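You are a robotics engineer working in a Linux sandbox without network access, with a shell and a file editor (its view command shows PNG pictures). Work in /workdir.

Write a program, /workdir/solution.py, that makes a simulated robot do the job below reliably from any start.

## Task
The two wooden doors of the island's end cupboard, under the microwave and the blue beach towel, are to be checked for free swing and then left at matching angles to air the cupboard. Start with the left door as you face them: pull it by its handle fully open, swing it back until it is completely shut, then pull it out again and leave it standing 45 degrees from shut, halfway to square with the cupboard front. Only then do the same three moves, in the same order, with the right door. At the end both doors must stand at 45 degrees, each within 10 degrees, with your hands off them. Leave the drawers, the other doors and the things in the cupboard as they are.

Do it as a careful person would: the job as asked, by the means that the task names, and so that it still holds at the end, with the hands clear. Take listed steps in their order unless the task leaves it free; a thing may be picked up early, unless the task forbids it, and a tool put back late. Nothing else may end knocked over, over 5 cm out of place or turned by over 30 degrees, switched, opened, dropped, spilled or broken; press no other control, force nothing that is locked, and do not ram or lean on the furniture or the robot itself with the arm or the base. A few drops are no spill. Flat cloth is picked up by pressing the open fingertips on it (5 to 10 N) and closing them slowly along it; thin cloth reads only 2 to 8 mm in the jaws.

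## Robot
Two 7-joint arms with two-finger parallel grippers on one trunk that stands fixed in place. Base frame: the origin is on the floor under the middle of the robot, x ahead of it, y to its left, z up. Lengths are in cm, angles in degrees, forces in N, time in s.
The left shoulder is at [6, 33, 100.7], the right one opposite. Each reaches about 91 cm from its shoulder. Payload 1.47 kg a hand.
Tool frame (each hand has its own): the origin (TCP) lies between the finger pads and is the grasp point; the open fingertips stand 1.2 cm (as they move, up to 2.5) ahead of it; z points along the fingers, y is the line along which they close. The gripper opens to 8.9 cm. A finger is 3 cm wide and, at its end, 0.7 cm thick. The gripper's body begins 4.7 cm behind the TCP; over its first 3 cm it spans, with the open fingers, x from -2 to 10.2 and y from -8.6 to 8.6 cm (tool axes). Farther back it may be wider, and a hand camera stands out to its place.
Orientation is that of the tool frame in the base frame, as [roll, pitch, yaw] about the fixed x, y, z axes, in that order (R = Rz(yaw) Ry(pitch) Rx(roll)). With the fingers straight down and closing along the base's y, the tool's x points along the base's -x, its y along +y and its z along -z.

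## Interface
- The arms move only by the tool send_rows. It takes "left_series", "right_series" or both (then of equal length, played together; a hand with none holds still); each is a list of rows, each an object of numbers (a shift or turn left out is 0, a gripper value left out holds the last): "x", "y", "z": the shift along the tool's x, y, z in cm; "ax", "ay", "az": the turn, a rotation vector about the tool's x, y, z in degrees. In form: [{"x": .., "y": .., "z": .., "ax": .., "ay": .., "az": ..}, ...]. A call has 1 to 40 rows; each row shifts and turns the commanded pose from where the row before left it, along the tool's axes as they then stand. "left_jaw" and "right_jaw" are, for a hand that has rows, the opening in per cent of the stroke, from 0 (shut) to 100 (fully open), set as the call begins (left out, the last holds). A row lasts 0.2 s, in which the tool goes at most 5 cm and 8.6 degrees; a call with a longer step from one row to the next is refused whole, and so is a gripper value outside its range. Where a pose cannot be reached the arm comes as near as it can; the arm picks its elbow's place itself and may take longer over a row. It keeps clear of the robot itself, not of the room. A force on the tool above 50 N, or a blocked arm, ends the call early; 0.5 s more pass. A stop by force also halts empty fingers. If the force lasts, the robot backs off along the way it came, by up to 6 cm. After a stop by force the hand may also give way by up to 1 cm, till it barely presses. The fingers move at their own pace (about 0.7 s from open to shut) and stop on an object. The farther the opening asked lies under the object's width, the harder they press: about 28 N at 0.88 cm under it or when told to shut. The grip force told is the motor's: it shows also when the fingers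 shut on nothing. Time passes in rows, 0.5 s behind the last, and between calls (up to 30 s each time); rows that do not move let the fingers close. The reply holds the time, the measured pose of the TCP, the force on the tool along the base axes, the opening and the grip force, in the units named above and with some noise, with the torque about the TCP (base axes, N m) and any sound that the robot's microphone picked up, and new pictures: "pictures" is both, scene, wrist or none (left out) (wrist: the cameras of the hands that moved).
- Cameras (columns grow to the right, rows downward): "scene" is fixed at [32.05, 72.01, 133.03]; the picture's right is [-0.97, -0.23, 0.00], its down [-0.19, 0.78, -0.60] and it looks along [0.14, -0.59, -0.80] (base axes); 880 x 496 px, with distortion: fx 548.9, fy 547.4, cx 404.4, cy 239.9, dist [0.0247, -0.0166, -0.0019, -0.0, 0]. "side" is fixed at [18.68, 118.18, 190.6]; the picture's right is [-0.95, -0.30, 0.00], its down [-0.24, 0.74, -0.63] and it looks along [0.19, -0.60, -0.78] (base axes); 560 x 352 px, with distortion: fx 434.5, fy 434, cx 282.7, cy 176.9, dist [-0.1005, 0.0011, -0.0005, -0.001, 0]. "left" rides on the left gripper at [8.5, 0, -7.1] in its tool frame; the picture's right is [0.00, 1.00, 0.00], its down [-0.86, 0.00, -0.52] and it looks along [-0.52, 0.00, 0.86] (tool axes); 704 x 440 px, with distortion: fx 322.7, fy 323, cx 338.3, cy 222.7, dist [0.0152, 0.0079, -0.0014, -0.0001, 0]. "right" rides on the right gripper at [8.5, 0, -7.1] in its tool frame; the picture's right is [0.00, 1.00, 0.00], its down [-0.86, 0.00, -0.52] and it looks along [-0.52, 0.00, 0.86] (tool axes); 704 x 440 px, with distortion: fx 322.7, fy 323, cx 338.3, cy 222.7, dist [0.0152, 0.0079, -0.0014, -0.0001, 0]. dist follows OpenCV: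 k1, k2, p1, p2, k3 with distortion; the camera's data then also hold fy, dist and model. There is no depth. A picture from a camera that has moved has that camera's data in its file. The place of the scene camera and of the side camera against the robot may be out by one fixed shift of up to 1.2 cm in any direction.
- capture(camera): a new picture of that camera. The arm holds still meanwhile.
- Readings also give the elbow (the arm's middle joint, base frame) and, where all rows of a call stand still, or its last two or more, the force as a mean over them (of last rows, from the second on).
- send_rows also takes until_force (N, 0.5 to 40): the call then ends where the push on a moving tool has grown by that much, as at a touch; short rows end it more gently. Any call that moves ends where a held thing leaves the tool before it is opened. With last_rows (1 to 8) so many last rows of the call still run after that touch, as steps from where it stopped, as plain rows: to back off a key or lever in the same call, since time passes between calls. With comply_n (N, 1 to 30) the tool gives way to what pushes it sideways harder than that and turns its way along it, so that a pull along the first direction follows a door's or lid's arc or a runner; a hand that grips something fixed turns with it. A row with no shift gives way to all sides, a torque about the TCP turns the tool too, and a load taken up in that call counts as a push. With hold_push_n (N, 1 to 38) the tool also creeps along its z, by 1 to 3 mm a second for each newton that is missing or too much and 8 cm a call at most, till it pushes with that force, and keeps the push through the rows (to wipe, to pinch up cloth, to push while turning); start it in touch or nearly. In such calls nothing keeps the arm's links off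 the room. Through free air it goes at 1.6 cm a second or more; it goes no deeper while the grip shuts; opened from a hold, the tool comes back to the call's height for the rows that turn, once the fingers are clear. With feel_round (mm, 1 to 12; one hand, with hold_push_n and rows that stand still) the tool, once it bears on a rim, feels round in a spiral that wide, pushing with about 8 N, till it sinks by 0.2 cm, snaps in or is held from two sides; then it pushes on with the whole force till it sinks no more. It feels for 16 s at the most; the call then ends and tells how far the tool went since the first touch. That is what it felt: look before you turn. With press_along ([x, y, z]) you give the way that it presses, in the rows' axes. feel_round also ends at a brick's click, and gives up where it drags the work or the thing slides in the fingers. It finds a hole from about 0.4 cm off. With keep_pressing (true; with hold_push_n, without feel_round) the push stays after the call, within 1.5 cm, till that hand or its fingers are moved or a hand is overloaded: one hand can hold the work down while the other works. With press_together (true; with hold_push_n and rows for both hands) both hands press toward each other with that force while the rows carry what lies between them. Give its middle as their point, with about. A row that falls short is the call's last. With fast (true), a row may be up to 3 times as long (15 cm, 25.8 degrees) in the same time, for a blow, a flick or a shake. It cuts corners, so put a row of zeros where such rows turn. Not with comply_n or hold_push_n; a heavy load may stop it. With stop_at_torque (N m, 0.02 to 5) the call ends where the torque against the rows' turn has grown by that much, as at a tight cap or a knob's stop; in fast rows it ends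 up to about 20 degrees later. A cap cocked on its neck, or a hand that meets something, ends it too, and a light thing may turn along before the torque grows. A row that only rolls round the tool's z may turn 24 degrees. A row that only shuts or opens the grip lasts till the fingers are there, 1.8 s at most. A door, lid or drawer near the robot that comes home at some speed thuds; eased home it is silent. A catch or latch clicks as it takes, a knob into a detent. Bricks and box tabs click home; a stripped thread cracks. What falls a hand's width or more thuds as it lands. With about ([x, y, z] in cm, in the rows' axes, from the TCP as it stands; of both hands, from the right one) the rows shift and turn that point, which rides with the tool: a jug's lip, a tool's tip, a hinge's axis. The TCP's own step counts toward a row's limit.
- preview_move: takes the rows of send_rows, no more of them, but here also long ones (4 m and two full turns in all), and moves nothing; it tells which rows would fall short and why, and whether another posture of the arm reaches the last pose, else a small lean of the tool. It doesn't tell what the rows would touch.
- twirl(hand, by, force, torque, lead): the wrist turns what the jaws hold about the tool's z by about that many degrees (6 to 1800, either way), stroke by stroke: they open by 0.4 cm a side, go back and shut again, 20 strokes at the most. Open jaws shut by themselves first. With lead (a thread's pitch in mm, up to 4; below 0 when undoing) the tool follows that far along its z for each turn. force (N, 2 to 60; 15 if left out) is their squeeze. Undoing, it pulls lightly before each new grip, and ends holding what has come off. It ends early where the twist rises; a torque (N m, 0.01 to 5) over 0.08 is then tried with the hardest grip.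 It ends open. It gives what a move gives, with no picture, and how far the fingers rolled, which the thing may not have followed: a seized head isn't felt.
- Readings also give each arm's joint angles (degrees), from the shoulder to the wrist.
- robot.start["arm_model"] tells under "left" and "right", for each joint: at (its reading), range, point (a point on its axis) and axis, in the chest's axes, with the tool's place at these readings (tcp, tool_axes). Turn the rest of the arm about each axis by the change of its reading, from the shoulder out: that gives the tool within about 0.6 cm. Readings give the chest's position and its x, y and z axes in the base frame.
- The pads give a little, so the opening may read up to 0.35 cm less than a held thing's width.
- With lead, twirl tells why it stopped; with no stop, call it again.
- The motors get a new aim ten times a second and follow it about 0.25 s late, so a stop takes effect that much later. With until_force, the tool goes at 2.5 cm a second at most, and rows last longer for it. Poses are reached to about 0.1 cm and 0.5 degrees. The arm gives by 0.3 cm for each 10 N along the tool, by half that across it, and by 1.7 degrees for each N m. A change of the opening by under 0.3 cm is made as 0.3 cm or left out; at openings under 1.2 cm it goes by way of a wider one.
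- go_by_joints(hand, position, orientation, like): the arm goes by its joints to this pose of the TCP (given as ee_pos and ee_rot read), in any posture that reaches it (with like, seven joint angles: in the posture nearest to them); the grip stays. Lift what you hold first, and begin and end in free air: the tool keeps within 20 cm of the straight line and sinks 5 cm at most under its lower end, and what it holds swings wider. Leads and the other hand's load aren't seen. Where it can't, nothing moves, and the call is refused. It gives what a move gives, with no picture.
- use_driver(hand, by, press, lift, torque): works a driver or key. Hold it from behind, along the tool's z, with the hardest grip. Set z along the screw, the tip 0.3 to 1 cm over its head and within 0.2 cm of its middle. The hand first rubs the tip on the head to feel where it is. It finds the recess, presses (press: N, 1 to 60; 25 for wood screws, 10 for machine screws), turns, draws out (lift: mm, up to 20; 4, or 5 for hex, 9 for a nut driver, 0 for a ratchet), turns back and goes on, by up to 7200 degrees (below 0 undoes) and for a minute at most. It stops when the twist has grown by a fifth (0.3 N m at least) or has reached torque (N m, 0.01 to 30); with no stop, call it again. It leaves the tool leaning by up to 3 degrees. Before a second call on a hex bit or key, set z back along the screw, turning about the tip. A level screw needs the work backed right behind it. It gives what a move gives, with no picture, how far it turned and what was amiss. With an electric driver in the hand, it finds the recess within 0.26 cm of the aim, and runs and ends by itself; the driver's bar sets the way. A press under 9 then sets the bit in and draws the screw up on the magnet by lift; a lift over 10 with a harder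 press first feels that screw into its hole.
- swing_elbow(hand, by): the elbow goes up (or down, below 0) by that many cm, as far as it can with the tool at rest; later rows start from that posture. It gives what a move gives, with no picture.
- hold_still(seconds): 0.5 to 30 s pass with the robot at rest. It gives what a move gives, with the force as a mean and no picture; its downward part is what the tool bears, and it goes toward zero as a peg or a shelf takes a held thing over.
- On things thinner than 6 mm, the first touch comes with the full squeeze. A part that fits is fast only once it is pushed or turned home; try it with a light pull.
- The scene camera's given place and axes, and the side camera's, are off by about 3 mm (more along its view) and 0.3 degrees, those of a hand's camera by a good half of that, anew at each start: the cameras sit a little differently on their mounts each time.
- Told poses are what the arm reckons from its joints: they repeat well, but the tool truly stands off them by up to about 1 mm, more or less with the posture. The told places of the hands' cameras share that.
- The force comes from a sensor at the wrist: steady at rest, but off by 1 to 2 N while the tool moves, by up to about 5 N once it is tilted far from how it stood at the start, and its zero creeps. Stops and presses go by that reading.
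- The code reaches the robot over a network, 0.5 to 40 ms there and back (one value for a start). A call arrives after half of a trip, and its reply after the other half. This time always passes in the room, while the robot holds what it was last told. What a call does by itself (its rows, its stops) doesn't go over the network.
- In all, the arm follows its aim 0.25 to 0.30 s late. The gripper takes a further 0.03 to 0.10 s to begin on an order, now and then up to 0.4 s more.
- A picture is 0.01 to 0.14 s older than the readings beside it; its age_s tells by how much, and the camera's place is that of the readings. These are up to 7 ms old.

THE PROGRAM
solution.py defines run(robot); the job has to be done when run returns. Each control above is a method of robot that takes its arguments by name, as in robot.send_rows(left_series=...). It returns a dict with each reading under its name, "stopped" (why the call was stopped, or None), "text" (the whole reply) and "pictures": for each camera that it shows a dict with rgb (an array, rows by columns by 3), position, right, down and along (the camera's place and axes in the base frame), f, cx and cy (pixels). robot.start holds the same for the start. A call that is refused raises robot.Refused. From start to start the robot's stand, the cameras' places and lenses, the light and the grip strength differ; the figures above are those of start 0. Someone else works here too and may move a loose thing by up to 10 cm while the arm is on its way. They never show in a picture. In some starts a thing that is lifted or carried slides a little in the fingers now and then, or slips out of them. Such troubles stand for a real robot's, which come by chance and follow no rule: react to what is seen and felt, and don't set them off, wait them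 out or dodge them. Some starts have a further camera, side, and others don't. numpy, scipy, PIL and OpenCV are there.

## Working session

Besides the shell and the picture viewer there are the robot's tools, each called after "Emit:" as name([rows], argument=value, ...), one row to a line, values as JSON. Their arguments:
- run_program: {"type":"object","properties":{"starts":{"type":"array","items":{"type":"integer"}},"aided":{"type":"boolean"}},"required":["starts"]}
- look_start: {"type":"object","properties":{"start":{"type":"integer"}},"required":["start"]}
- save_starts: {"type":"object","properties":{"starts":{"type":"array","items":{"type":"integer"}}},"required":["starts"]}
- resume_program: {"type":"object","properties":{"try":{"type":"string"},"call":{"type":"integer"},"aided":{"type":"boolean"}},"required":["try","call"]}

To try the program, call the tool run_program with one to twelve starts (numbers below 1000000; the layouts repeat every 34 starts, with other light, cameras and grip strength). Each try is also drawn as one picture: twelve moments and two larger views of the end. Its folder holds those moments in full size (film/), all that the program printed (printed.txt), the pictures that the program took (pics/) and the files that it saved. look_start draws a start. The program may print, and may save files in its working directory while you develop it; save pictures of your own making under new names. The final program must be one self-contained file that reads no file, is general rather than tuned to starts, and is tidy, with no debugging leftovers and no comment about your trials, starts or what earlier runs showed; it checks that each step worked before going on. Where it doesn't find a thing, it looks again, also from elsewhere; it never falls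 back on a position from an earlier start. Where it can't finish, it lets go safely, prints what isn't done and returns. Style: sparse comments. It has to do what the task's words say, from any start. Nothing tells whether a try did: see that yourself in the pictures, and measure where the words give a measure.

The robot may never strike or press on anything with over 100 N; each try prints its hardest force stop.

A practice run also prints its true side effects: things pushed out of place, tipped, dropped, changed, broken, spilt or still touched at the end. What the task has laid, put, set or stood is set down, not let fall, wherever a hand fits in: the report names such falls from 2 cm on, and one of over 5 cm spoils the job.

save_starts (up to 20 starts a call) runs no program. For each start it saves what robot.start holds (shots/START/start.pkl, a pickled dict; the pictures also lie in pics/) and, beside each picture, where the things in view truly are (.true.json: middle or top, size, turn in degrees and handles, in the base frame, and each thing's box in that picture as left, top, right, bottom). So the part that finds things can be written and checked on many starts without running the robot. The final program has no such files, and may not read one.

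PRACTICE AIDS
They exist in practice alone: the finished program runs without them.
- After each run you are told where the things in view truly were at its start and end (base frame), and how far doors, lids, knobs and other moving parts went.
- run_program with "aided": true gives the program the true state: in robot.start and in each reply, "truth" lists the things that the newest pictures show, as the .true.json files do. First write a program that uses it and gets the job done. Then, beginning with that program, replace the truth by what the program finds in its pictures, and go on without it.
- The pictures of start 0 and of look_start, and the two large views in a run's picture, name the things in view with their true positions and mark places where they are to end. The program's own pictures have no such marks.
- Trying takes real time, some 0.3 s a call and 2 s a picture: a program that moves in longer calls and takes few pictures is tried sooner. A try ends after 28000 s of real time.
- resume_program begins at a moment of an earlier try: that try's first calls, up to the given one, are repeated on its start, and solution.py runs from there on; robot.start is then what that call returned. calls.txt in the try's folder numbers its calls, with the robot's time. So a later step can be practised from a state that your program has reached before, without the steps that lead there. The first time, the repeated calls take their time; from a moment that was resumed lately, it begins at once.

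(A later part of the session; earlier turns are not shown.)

View /workdir/view/m_scene.png

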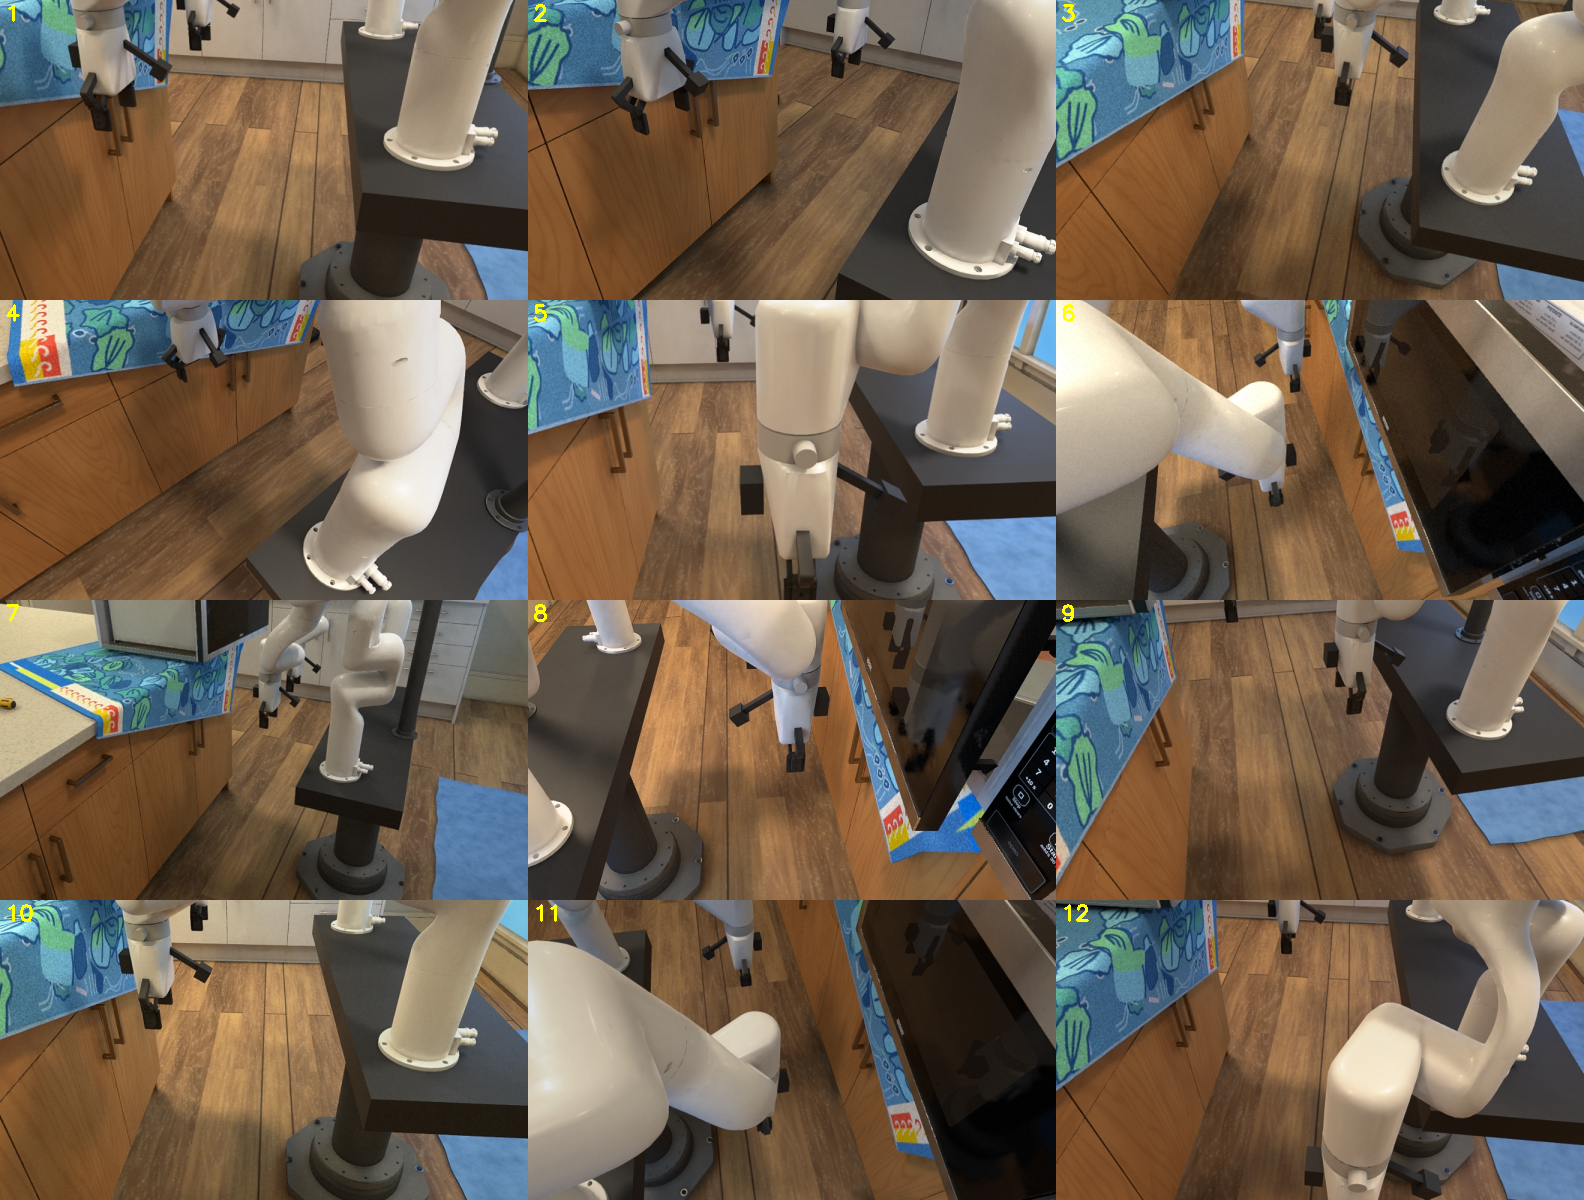

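View /workdir/view/m_side.png

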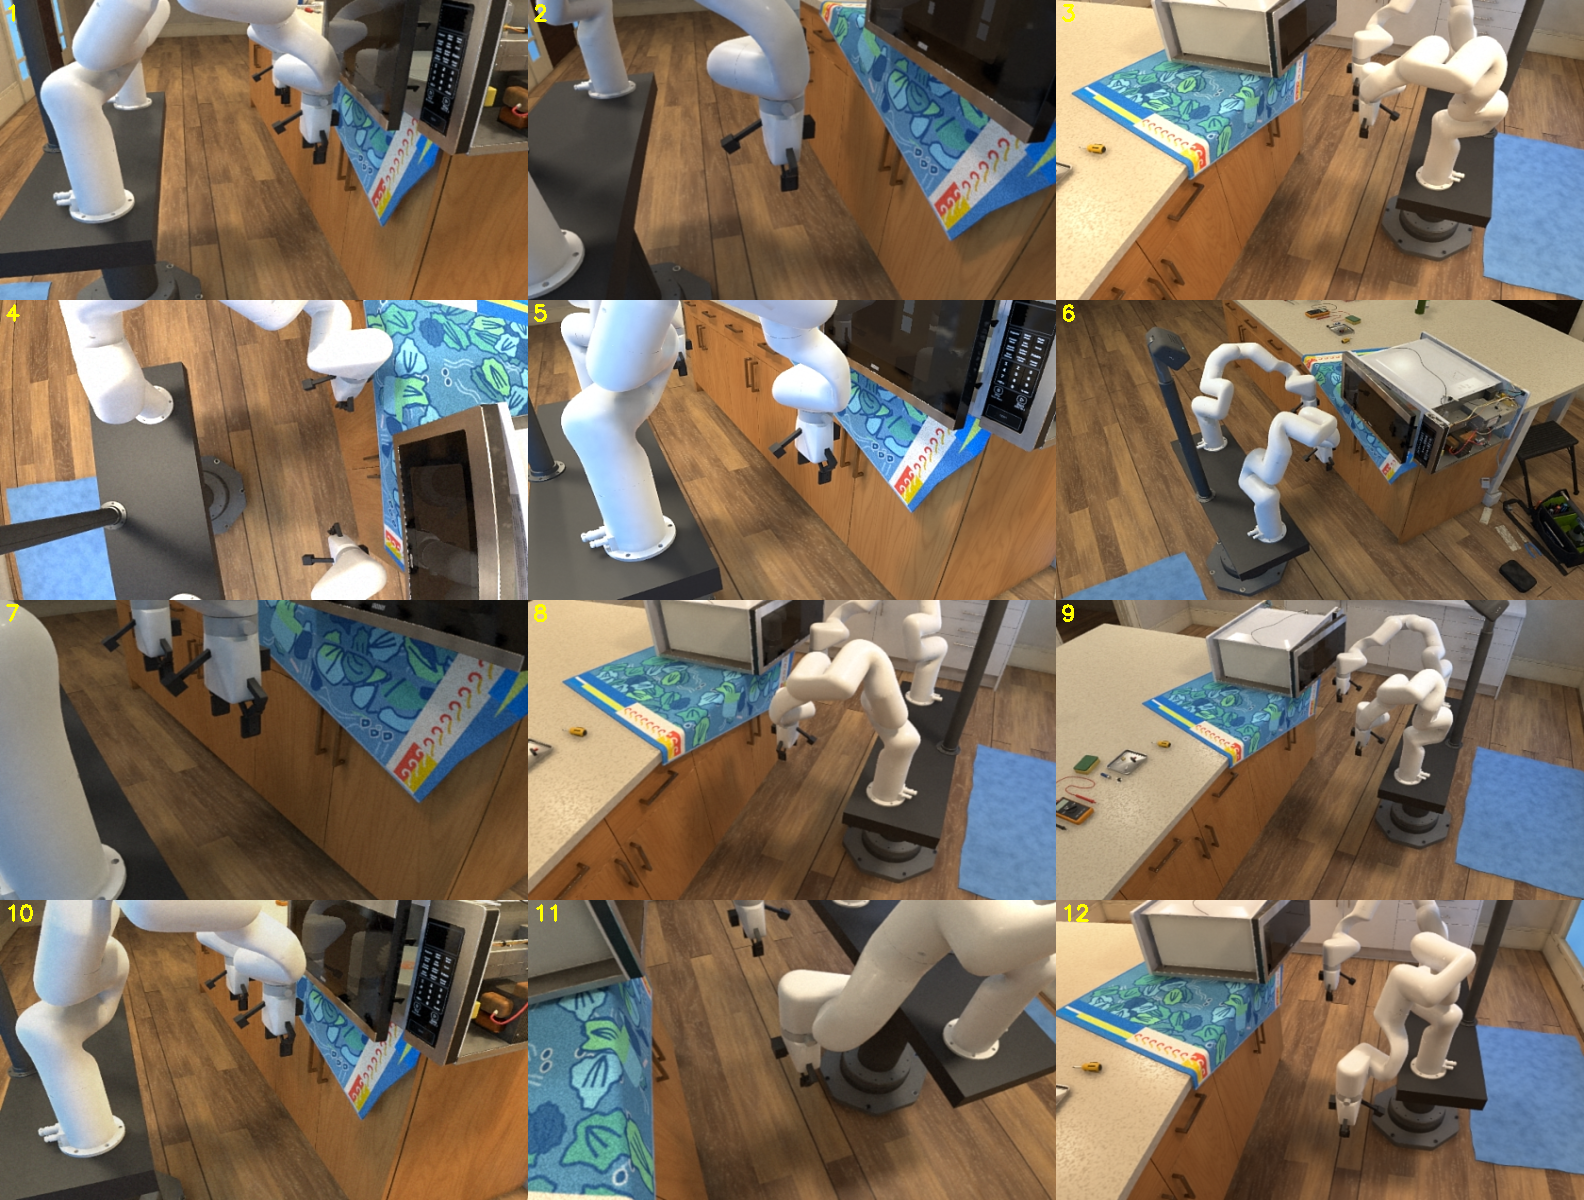

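```bash
cd /workdir; cat > kin.py <<'E'
import pickle, numpy as np
from scipy.spatial.transform import Rotation as Rot
from scipy.optimize import least_squares
S=pickle.load(open('/workdir/shots/0/start.pkl','rb'))
class Arm:
    def __init__(s,side,S=S):
        m=S['arm_model'][side]; s.at=np.array(m['at']); s.rng=np.array(m['range'])
        s.pt=np.array(m['point'])+[0,0,100.7]; s.ax=np.array(m['axis']); s.ax/=np.linalg.norm(s.ax,axis=1)[:,None]
        s.tcp=np.array(m['tcp'])+[0,0,100.7]; s.R=np.array(m['tool_axes']).T
    def fk(s,q):
        R=np.eye(3); t=np.zeros(3); pts=[]
        Rs=Rot.from_rotvec(s.ax*np.radians(q-s.at)[:,None]).as_matrix()
        for i in range(7):
            pts.append(R@s.pt[i]+t)
            t=t+R@(s.pt[i]-Rs[i]@s.pt[i]); R=R@Rs[i]
        return R@s.tcp+t, R@s.R, np.array(pts)
    def ik(s,p,R,q0,w=0.002):
        def f(q):
            a,b,_=s.fk(q)
            return np.r_[a-p,Rot.from_matrix(R.T@b).as_rotvec()*30,w*(q-q0)]
        r=least_squares(f,np.clip(q0,s.rng[:,0]+2.1,s.rng[:,1]-2.1),bounds=(s.rng[:,0]+2,s.rng[:,1]-2))
        return r.x,np.linalg.norm(r.fun[:6])
def tool(yaw,pitch):
    # fingers point along heading yaw, pitch below level; camera underneath
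    y,p=np.radians([yaw,pitch])
    z=np.array([np.cos(p)*np.cos(y),np.cos(p)*np.sin(y),-np.sin(p)])
    Y=np.array([-np.sin(y),np.cos(y),0]); return np.c_[np.cross(Y,z),Y,z]
if __name__=='__main__':
    np.set_printoptions(precision=1,suppress=True,linewidth=150)
    for side,hs in (('left',[(77,10.9),(77,5.9),(72,.9),(77,3.5)]),('right',[(77,3.5),(77,-1.5),(72,-6.5)])):
        A=Arm(side)
        for h in hs:
          for z in (58,62):
            print(side,h,z)
            for yaw in (0,10,20,30):
                yw=yaw*(-1 if side=='left' else 1)
                out=[]
                for pitch in (0,10,20,30,40,50,60):
                    R=tool(yw,pitch); p=np.array([*h,z])
                    # wrist centre distance
                    J7=p-24.7*R[:,2]; sh=A.pt[0]; d=sh-J7; a=d@R[:,2]; r=np.linalg.norm(d-a*R[:,2])
                    out.append(np.hypot(a,r-7.6))
                print('   yaw',yaw,np.array(out))
    A=Arm('left'); print(np.linalg.norm(A.pt[3]-A.pt[1]),np.linalg.norm(A.pt[5]-A.pt[3]),A.pt[6]-A.pt[5],A.tcp-A.pt[6])
E
python3 kin.py
```

```text
left (77, 10.9) 58
   yaw 0 [61.5 60.3 59.9 59.9 59.9 60.2 61.2]
   yaw 10 [60.9 60.  60.1 60.6 60.1 60.  60.9]
   yaw 20 [60.8 60.  60.2 61.1 60.2 60.  60.9]
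   yaw 30 [61.2 60.1 59.9 60.1 59.9 60.1 61. ]
left (77, 10.9) 62
   yaw 0 [59.2 58.2 58.  58.  58.  58.4 59.7]
   yaw 10 [58.7 58.  58.3 58.6 58.  58.2 59.4]
   yaw 20 [58.6 58.  58.5 59.  58.1 58.2 59.3]
   yaw 30 [58.9 58.1 58.  58.2 58.  58.3 59.5]
left (77, 5.9) 58
   yaw 0 [63.2 61.9 61.4 61.3 61.4 61.8 62.8]
   yaw 10 [62.4 61.5 61.4 61.7 61.4 61.5 62.5]
   yaw 20 [62.2 61.4 61.7 62.7 61.6 61.4 62.3]
   yaw 30 [62.3 61.4 61.4 61.8 61.4 61.5 62.4]
left (77, 5.9) 62
   yaw 0 [61.  59.9 59.5 59.5 59.6 60.1 61.4]
   yaw 10 [60.2 59.5 59.6 59.7 59.4 59.7 61. ]
   yaw 20 [60.  59.4 60.  60.5 59.5 59.6 60.8]
   yaw 30 [60.2 59.5 59.7 59.9 59.5 59.7 60.9]
left (72, 0.9) 58
   yaw 0 [61.7 60.2 59.5 59.2 59.3 59.7 60.7]
   yaw 10 [60.6 59.4 59.1 59.1 59.1 59.3 60.2]
   yaw 20 [60.1 59.2 59.2 59.9 59.3 59.1 60. ]
   yaw 30 [60.1 59.1 59.3 60.1 59.3 59.1 60. ]
left (72, 0.9) 62
   yaw 0 [59.4 58.1 57.5 57.3 57.4 58.  59.3]
   yaw 10 [58.3 57.3 57.1 57.2 57.1 57.5 58.7]
   yaw 20 [57.8 57.1 57.5 57.9 57.2 57.3 58.5]
   yaw 30 [57.8 57.1 57.5 58.1 57.2 57.3 58.4]
left (77, 3.5) 58
   yaw 0 [64.1 62.8 62.3 62.1 62.2 62.6 63.8]
   yaw 10 [63.2 62.3 62.1 62.3 62.1 62.3 63.3]
   yaw 20 [62.9 62.1 62.4 63.3 62.3 62.2 63.2]
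   yaw 30 [63.  62.2 62.3 62.7 62.2 62.2 63.2]
left (77, 3.5) 62
   yaw 0 [61.9 60.8 60.4 60.3 60.4 61.  62.3]
   yaw 10 [61.1 60.3 60.3 60.4 60.2 60.6 61.9]
   yaw 20 [60.8 60.2 60.8 61.2 60.3 60.5 61.7]
   yaw 30 [60.9 60.2 60.5 60.8 60.3 60.5 61.7]
right (77, 3.5) 58
   yaw 0 [67.1 65.8 65.1 64.9 65.1 65.6 66.8]
   yaw 10 [66.  65.  64.7 64.7 64.7 65.1 66.2]
   yaw 20 [65.5 64.7 64.9 65.3 64.8 64.9 65.9]
   yaw 30 [65.4 64.7 65.1 65.8 64.8 64.8 65.9]
right (77, 3.5) 62
   yaw 0 [65.  63.8 63.3 63.2 63.4 64.1 65.4]
   yaw 10 [63.9 63.1 62.9 62.9 62.9 63.5 64.8]
   yaw 20 [63.4 62.9 63.3 63.4 62.9 63.2 64.5]
   yaw 30 [63.3 62.9 63.5 63.7 62.9 63.2 64.5]
right (77, -1.5) 58
   yaw 0 [64.9 63.6 63.  62.9 63.  63.4 64.6]
   yaw 10 [64.  63.  62.8 62.9 62.8 63.  64.1]
   yaw 20 [63.6 62.8 63.1 63.8 63.  62.9 63.9]
   yaw 30 [63.6 62.8 63.  63.5 62.9 62.9 63.9]
right (77, -1.5) 62
   yaw 0 [62.7 61.6 61.1 61.  61.2 61.8 63.2]
   yaw 10 [61.8 61.  61.  61.  60.9 61.4 62.7]
   yaw 20 [61.5 60.9 61.5 61.8 61.  61.2 62.4]
   yaw 30 [61.5 60.9 61.3 61.6 61.  61.2 62.5]
right (72, -6.5) 58
   yaw 0 [59.4 57.9 57.3 57.1 57.2 57.5 58.4]
   yaw 10 [58.5 57.4 57.1 57.4 57.2 57.2 58.1]
   yaw 20 [58.2 57.2 57.3 58.4 57.5 57.1 57.9]
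   yaw 30 [58.3 57.3 57.2 57.7 57.3 57.2 58. ]
right (72, -6.5) 62
   yaw 0 [57.  55.8 55.2 55.1 55.2 55.7 56.9]
   yaw 10 [56.2 55.2 55.2 55.4 55.2 55.3 56.5]
   yaw 20 [55.9 55.1 55.5 56.4 55.3 55.2 56.3]
   yaw 30 [56.  55.2 55.3 55.7 55.2 55.3 56.4]
29.76823978672571 35.113145686480436 [ 5.5 -5.2 -9.7] [  0.   0. -15.]
```

View /workdir/runs/002_start1/pics/000_scene.png

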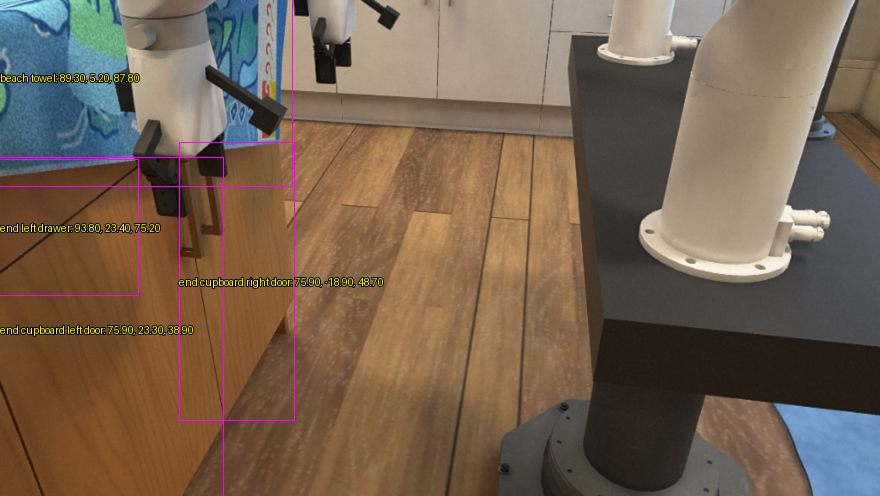

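View /workdir/runs/002_start1/pics/000_side.png

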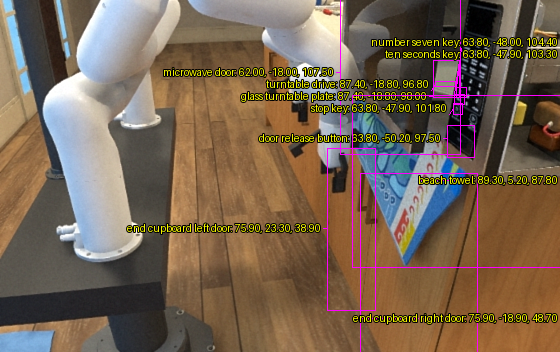

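```bash
cd /workdir; cat > lib.py <<'E'
import pickle
import numpy as np
from scipy.spatial.transform import Rotation as Rot

def tool(yaw,pitch):
    y,p=np.radians([yaw,pitch])
    z=np.array([np.cos(p)*np.cos(y),np.cos(p)*np.sin(y),-np.sin(p)])
    Y=np.array([-np.sin(y),np.cos(y),0]); return np.c_[np.cross(Y,z),Y,z]
def pose(r,h):
    return np.array(r[h+'_ee_pos'],float),Rot.from_euler('xyz',r[h+'_ee_rot'],degrees=True).as_matrix()
def rows(p,R,way,step=3.0,turn=6.0):
    out=[]
    for p1,R1 in way:
        p1=np.array(p1,float)
        rv=Rot.from_matrix(R.T@R1).as_rotvec()
        n=int(max(1,np.ceil(np.linalg.norm(p1-p)/step),np.ceil(np.degrees(np.linalg.norm(rv))/turn)))
        dR=Rot.from_rotvec(rv/n).as_matrix(); d=(p1-p)/n
        for i in range(n):
            s=R.T@d; a=np.degrees(rv/n)
            out.append(dict(zip(('x','y','z','ax','ay','az'),map(float,np.r_[s,a]))))
            R=R@dR
        p=p1
    return out
def brief(r,h):
    return '%s t=%.1f p=%s r=%s F=%s T=%s gap=%s gf=%s q=%s elb=%s stop=%s'%(h,r['clock'],r[h+'_ee_pos'],r[h+'_ee_rot'],r[h+'_wrist_force'],r[h+'_wrist_torque'],r[h+'_finger_gap'],r[h+'_finger_force'],r[h+'_joint angles'],r[h+'_elbow'],r['stopped'])
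E
cp lib.py solution.py; cat >> solution.py <<'E'
def run(robot):
    r=robot.start; shots=[]
    def mv(h,way,**k):
        nonlocal r
        r=robot.send_rows(**{h+'_series':rows(*pose(r,h),way)},**k); print(brief(r,h)); 
        if r.get('pictures'): shots.append(r)
    for h,s in (('left',1),('right',-1)):
        p,R=pose(r,h)
        mv(h,[((45,25*s,72),R),((48,22*s,60),tool(0,50))],pictures='both')
    print(r['text'])
    mv('left',[((55,12,58),tool(0,35))],pictures='wrist')
    mv('left',[((66,11,60),tool(0,30))],pictures='both')
    mv('left',[((48,30,60),tool(0,50))],pictures='wrist')
    mv('right',[((55,0,60),tool(0,35))],pictures='wrist')
    mv('right',[((66,3.5,61),tool(0,30))],pictures='both')
    pickle.dump(shots,open('explore.pkl','wb'))
E
```

```text
(no output)
```

Emit:
run_program(starts=[0], aided=true)

```text
start 0: the program ran to its end; ended at 16 s after 7 calls; force stops 0; side effects: none; picture: runs/004_start0/film.png
truly, at the start (base frame, cm): end cupboard left door middle [80.9, 28.3, 38.9], turned to 0.0 degrees (shut 0.0, open 100.0); end cupboard right door middle [80.9, -13.9, 48.7], turned to 0.0 degrees (shut 0.0, open 100.0); microwave door middle [67.0, -13.0, 107.5], turned to 6.0 degrees (shut 0.0, open 100.0); glass turntable plate middle [92.4, -13.8, 98.0], turned -90.0 degrees
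truly, at the end (base frame, cm): end cupboard left door middle [80.9, 28.3, 38.9], turned to 0.0 degrees (shut 0.0, open 100.0); end cupboard right door middle [80.9, -13.9, 48.7], turned to 0.0 degrees (shut 0.0, open 100.0); beach towel middle [94.3, 10.2, 87.8], its own corners [[75.9, 68.7, 87.1], [75.9, -24.0, 55.2], [109.8, -40.6, 83.6], [141.6, 44.6, 91.8]], 70% lying open; end left drawer middle [98.8, 28.4, 75.2], slid to 0.0 (shut 0.0, open 42.0)
truly, parts that move: end cupboard left door turns from 0 (shut) to 100 (open) degrees: 0 at the start, 0 to 0 on the way, 0 at the end; end cupboard right door turns from 0 (shut) to 100 (open) degrees: 0 at the start, 0 to 0 on the way, 0 at the end; microwave door turns from 0 (shut) to 100 (open) degrees: 6 at the start, 6 to 6 on the way, 6 at the end; end left drawer slides from 0 (shut) to 420 (open) mm: 0 at the start, 0 to 0 on the way, 0 at the end
left t=3.4 p=[47.98, 22.11, 59.93] r=[-179.8, 39.9, -179.6] F=[0.2, 0.3, 0.1] T=[-0.03, 0.02, -0.04] gap=8.87 gf=0.1 q=[70.6, 81.1, -41.2, 140.5, -4.6, -55.8, -107.4] elb=[19.1, 6.29, 101.31] stop=None
right t=6.5 p=[48.03, -21.92, 60.03] r=[179.7, 39.8, 179.8] F=[0.1, 0.0, -0.1] T=[0.0, 0.0, 0.0] gap=8.87 gf=0.0 q=[-12.9, 49.6, 24.4, 134.4, -157.2, 45.4, -25.7] elb=[31.3, -36.5, 116.0] stop=None
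clock: 6.5
left_ee_pos: [47.98, 22.12, 59.93]
left_ee_rot: [-179.8, 39.9, -179.6]
left_wrist_force: [0.3, 0.3, 0.1]
left_wrist_torque: [-0.02, 0.04, -0.04]
left_finger_gap: 8.87
left_finger_force: 0.0
left_joint angles: [70.6, 81.1, -41.2, 140.5, -4.6, -55.8, -107.4]
left_elbow: [19.1, 6.29, 101.31]
right_ee_pos: [48.03, -21.92, 60.03]
right_ee_rot: [179.7, 39.8, 179.8]
right_wrist_force: [0.1, 0.0, -0.1]
right_wrist_torque: [0.0, 0.0, 0.0]
right_finger_gap: 8.87
right_finger_force: 0.0
right_joint angles: [-12.9, 49.6, 24.4, 134.4, -157.2, 45.4, -25.7]
right_elbow: [31.3, -36.5, 116.0]
right joints allow a turn about the tool's z of: [230.0, -220.0]
chest position: [-0.01, -0.02, 100.7]
chest axes: [[1.0, 0.0, 0.0], [0.0, 1.0, 0.0], [0.0, 0.0, 1.0]]
left t=8.9 p=[54.98, 11.82, 58.08] r=[179.6, 55.2, 179.4] F=[0.2, 0.4, -0.2] T=[-0.02, -0.01, -0.07] gap=8.87 gf=0.0 q=[84.5, 95.0, -42.0, 119.8, 21.4, -39.4, -108.0] elb=[12.19, 4.61, 94.29] stop=None
left t=10.3 p=[66.01, 11.05, 59.97] r=[179.9, 59.6, 179.8] F=[0.0, 0.4, -0.1] T=[-0.01, -0.02, -0.06] gap=8.87 gf=0.0 q=[72.5, 100.1, -51.0, 101.2, 17.7, -33.0, -108.5] elb=[18.4, 7.3, 92.32] stop=None
left t=12.8 p=[47.91, 29.94, 59.88] r=[-179.8, 40.3, -179.6] F=[0.1, 0.2, 0.0] T=[0.0, 0.01, -0.02] gap=8.87 gf=0.1 q=[60.9, 89.2, -44.3, 140.5, -8.1, -68.4, -107.8] elb=[23.51, 9.09, 97.4] stop=None
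right t=15.0 p=[55.03, 0.06, 59.94] r=[180.0, 55.0, 179.8] F=[0.1, 0.1, 0.0] T=[-0.01, -0.01, -0.02] gap=8.87 gf=0.1 q=[12.0, 67.9, 32.2, 106.8, -139.1, 64.3, -34.2] elb=[33.6, -24.31, 107.59] stop=None
right t=16.4 p=[65.91, 3.53, 61.06] r=[-179.3, 60.4, -179.1] F=[-0.5, 0.2, -0.3] T=[-0.01, -0.08, -0.02] gap=8.87 gf=0.1 q=[14.8, 77.2, 31.1, 82.2, -140.3, 56.7, -44.0] elb=[33.9, -22.82, 102.8] stop=None
```

View /workdir/runs/004_start0/film.png

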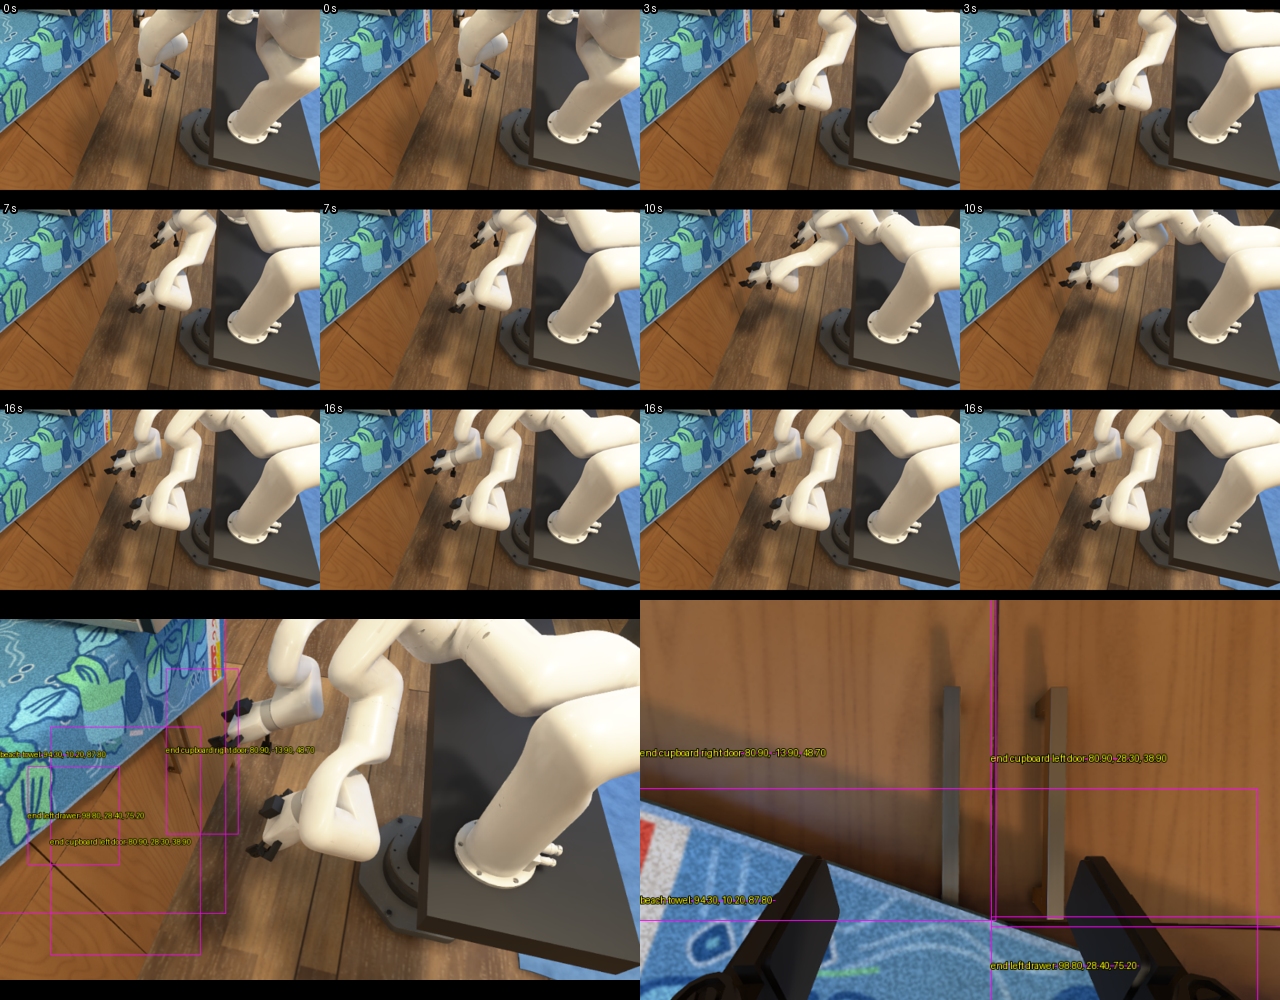

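```bash
cd /workdir; ls -R runs/004_start0; cat runs/004_start0/calls.txt | cut -c1-250
```

```text
runs/004_start0:
calls.txt
explore.pkl
film
film.png
pics
printed.txt
solution.py

runs/004_start0/film:
00_0s.png
01_0s.png
02_3s.png
03_3s.png
04_7s.png
05_7s.png
06_10s.png
07_10s.png
08_16s.png
09_16s.png
10_16s.png
11_16s.png

runs/004_start0/pics:
000_left.json
000_left.png
000_right.json
000_right.png
000_scene.json
000_scene.png
000_side.json
000_side.png
001_left.json
001_left.png
001_scene.json
001_scene.png
002_right.json
002_right.png
002_scene.json
002_scene.png
003_left.json
003_left.png
004_left.json
004_left.png
004_scene.json
004_scene.png
005_left.json
005_left.png
006_right.json
006_right.png
007_right.json
007_right.png
007_scene.json
007_scene.png
1 3.4 s send_rows
2 6.5 s send_rows
3 8.9 s send_rows
4 10.3 s send_rows
5 12.8 s send_rows
6 15.0 s send_rows
7 16.4 s send_rows
```

```bash
cd /workdir; cat > grid.py <<'E'
import sys, cv2, numpy as np
out=sys.argv[1]; n=int(sys.argv[2]); flip=sys.argv[3]=='1'
ims=[cv2.imread(f) for f in sys.argv[4:]]
h,w=ims[0].shape[:2]
ims=[cv2.resize(i,(w,h)) for i in ims]
if flip: ims=[i[::-1,::-1].copy() for i in ims]
for i,f in zip(ims,sys.argv[4:]): cv2.putText(i,f[-32:],(5,15),0,0.5,(0,255,255),1)
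while len(ims)%n: ims.append(np.zeros_like(ims[0]))
cv2.imwrite(out,np.vstack([np.hstack(ims[k:k+n]) for k in range(0,len(ims),n)]))
E
P=runs/004_start0/pics; python3 grid.py view/g.png 2 1 $P/001_left.png $P/002_right.png $P/003_left.png $P/006_right.png $P/004_left.png $P/007_right.png
```

```text
(no output)
```

View /workdir/view/g.png

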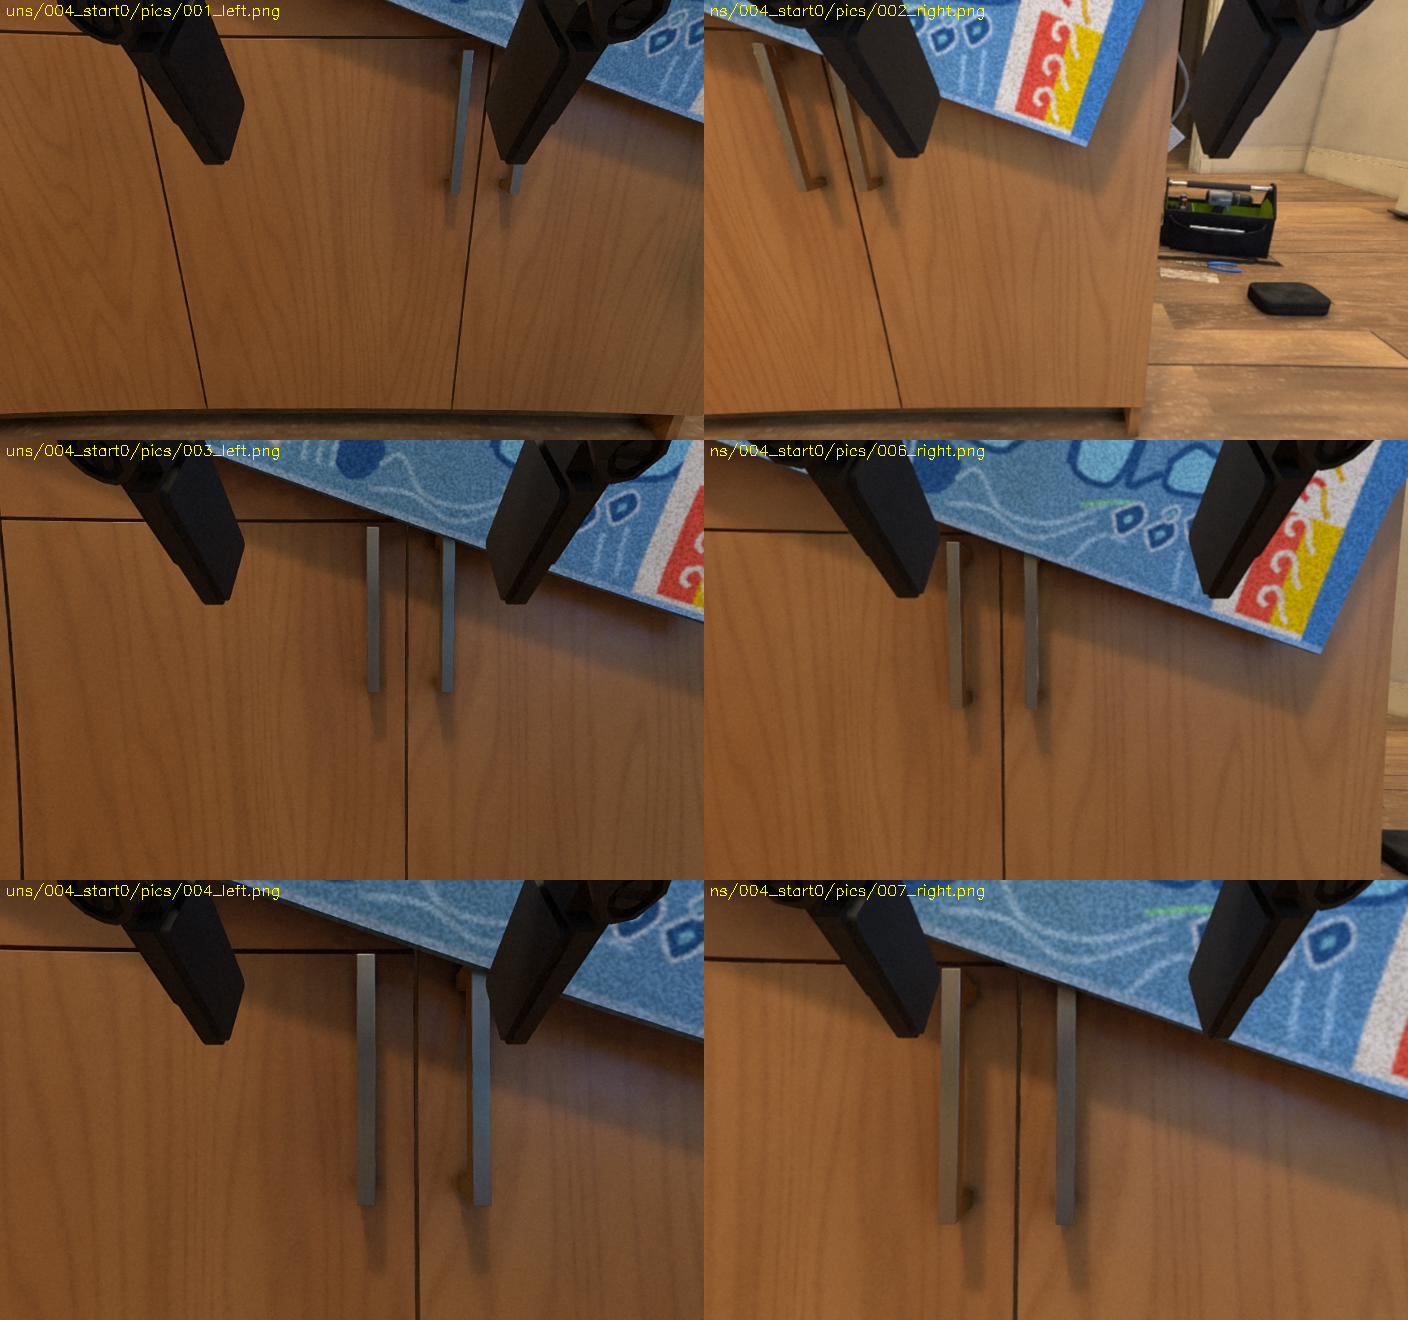

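```bash
cd /workdir; cat > cam.py <<'E'
import numpy as np, cv2, json
def load(path):
    c=json.load(open(path+'.json')); c={k:(np.array(v) if isinstance(v,list) else v) for k,v in c.items()}
    c['rgb']=cv2.imread(path+'.png')[:,:,::-1].copy(); return c
def K(c): return np.array([[c['f'],0,c['cx']],[0,c.get('fy',c['f']),c['cy']],[0,0,1]])
def ray(c,u,v):
    x,y=cv2.undistortPoints(np.array([[[u,v]]],float),K(c),np.array(c['dist'],float))[0,0]
    return c['right']*x+c['down']*y+c['along']
def hit(c,u,v,ax,val):
    d=ray(c,u,v); return c['position']+d*(val-c['position'][ax])/d[ax]
E
python3 - <<'E'
from cam import *
np.set_printoptions(precision=1,suppress=True,linewidth=150)
c=load('runs/004_start0/pics/000_scene')
print('table',hit(c,577,407,2,74),hit(c,879,473,2,74),hit(c,604,0,2,74), hit(c,573,425,0,hit(c,577,407,2,74)[0]))
c=load('runs/004_start0/pics/004_left')
for u,v in ((357,74),(375,74),(358,325),(375,325)): print('bar',hit(c,703-u,439-v,0,76.4))
print('seam',hit(c,703-417,439-300,0,80.0),hit(c,703-100,439-69,0,80.0))
c=load('runs/004_start0/pics/001_left')
print('hinge seam',hit(c,703-207,439-405,0,80.0),hit(c,703-141,439-80,0,80.0))
c=load('runs/004_start0/pics/002_right')
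print('end',hit(c,703-(1140-704),439-405,0,80.0),hit(c,703-(1170-704),439-100,0,80.0))
from kin import *
for side in ('left','right'):
    A=Arm(side)
    for q4 in (0,10,20,23,30,40,50,60,82,114):
        q=A.at.copy(); q[3]=q4; p=A.fk(q)[2]; print(q4,'%.1f'%np.linalg.norm(p[5]-p[0]),end='; ')
    print()
E
```

```text
table [18.8 46.6 74. ] [-11.3  46.4  74. ] [ 17.8 -38.7  74. ] [18.8 48.1 72.5]
bar [76.4 11.6 65.6]
bar [76.4 10.4 65.6]
bar [76.4 11.5 49.5]
bar [76.4 10.5 49.5]
seam [80.   7.2 50.2] [80.  30.8 67.5]
hinge seam [80.  49.8 10.2] [80.  49.7 62.6]
end [ 80.  -34.1  10.1] [ 80.  -34.6  60.3]
0 63.6; 10 64.5; 20 64.9; 23 64.9; 30 64.8; 40 64.2; 50 63.1; 60 61.5; 82 56.5; 114 45.6; 
0 63.6; 10 64.5; 20 64.9; 23 64.9; 30 64.8; 40 64.2; 50 63.1; 60 61.5; 82 56.5; 114 45.6; 
```

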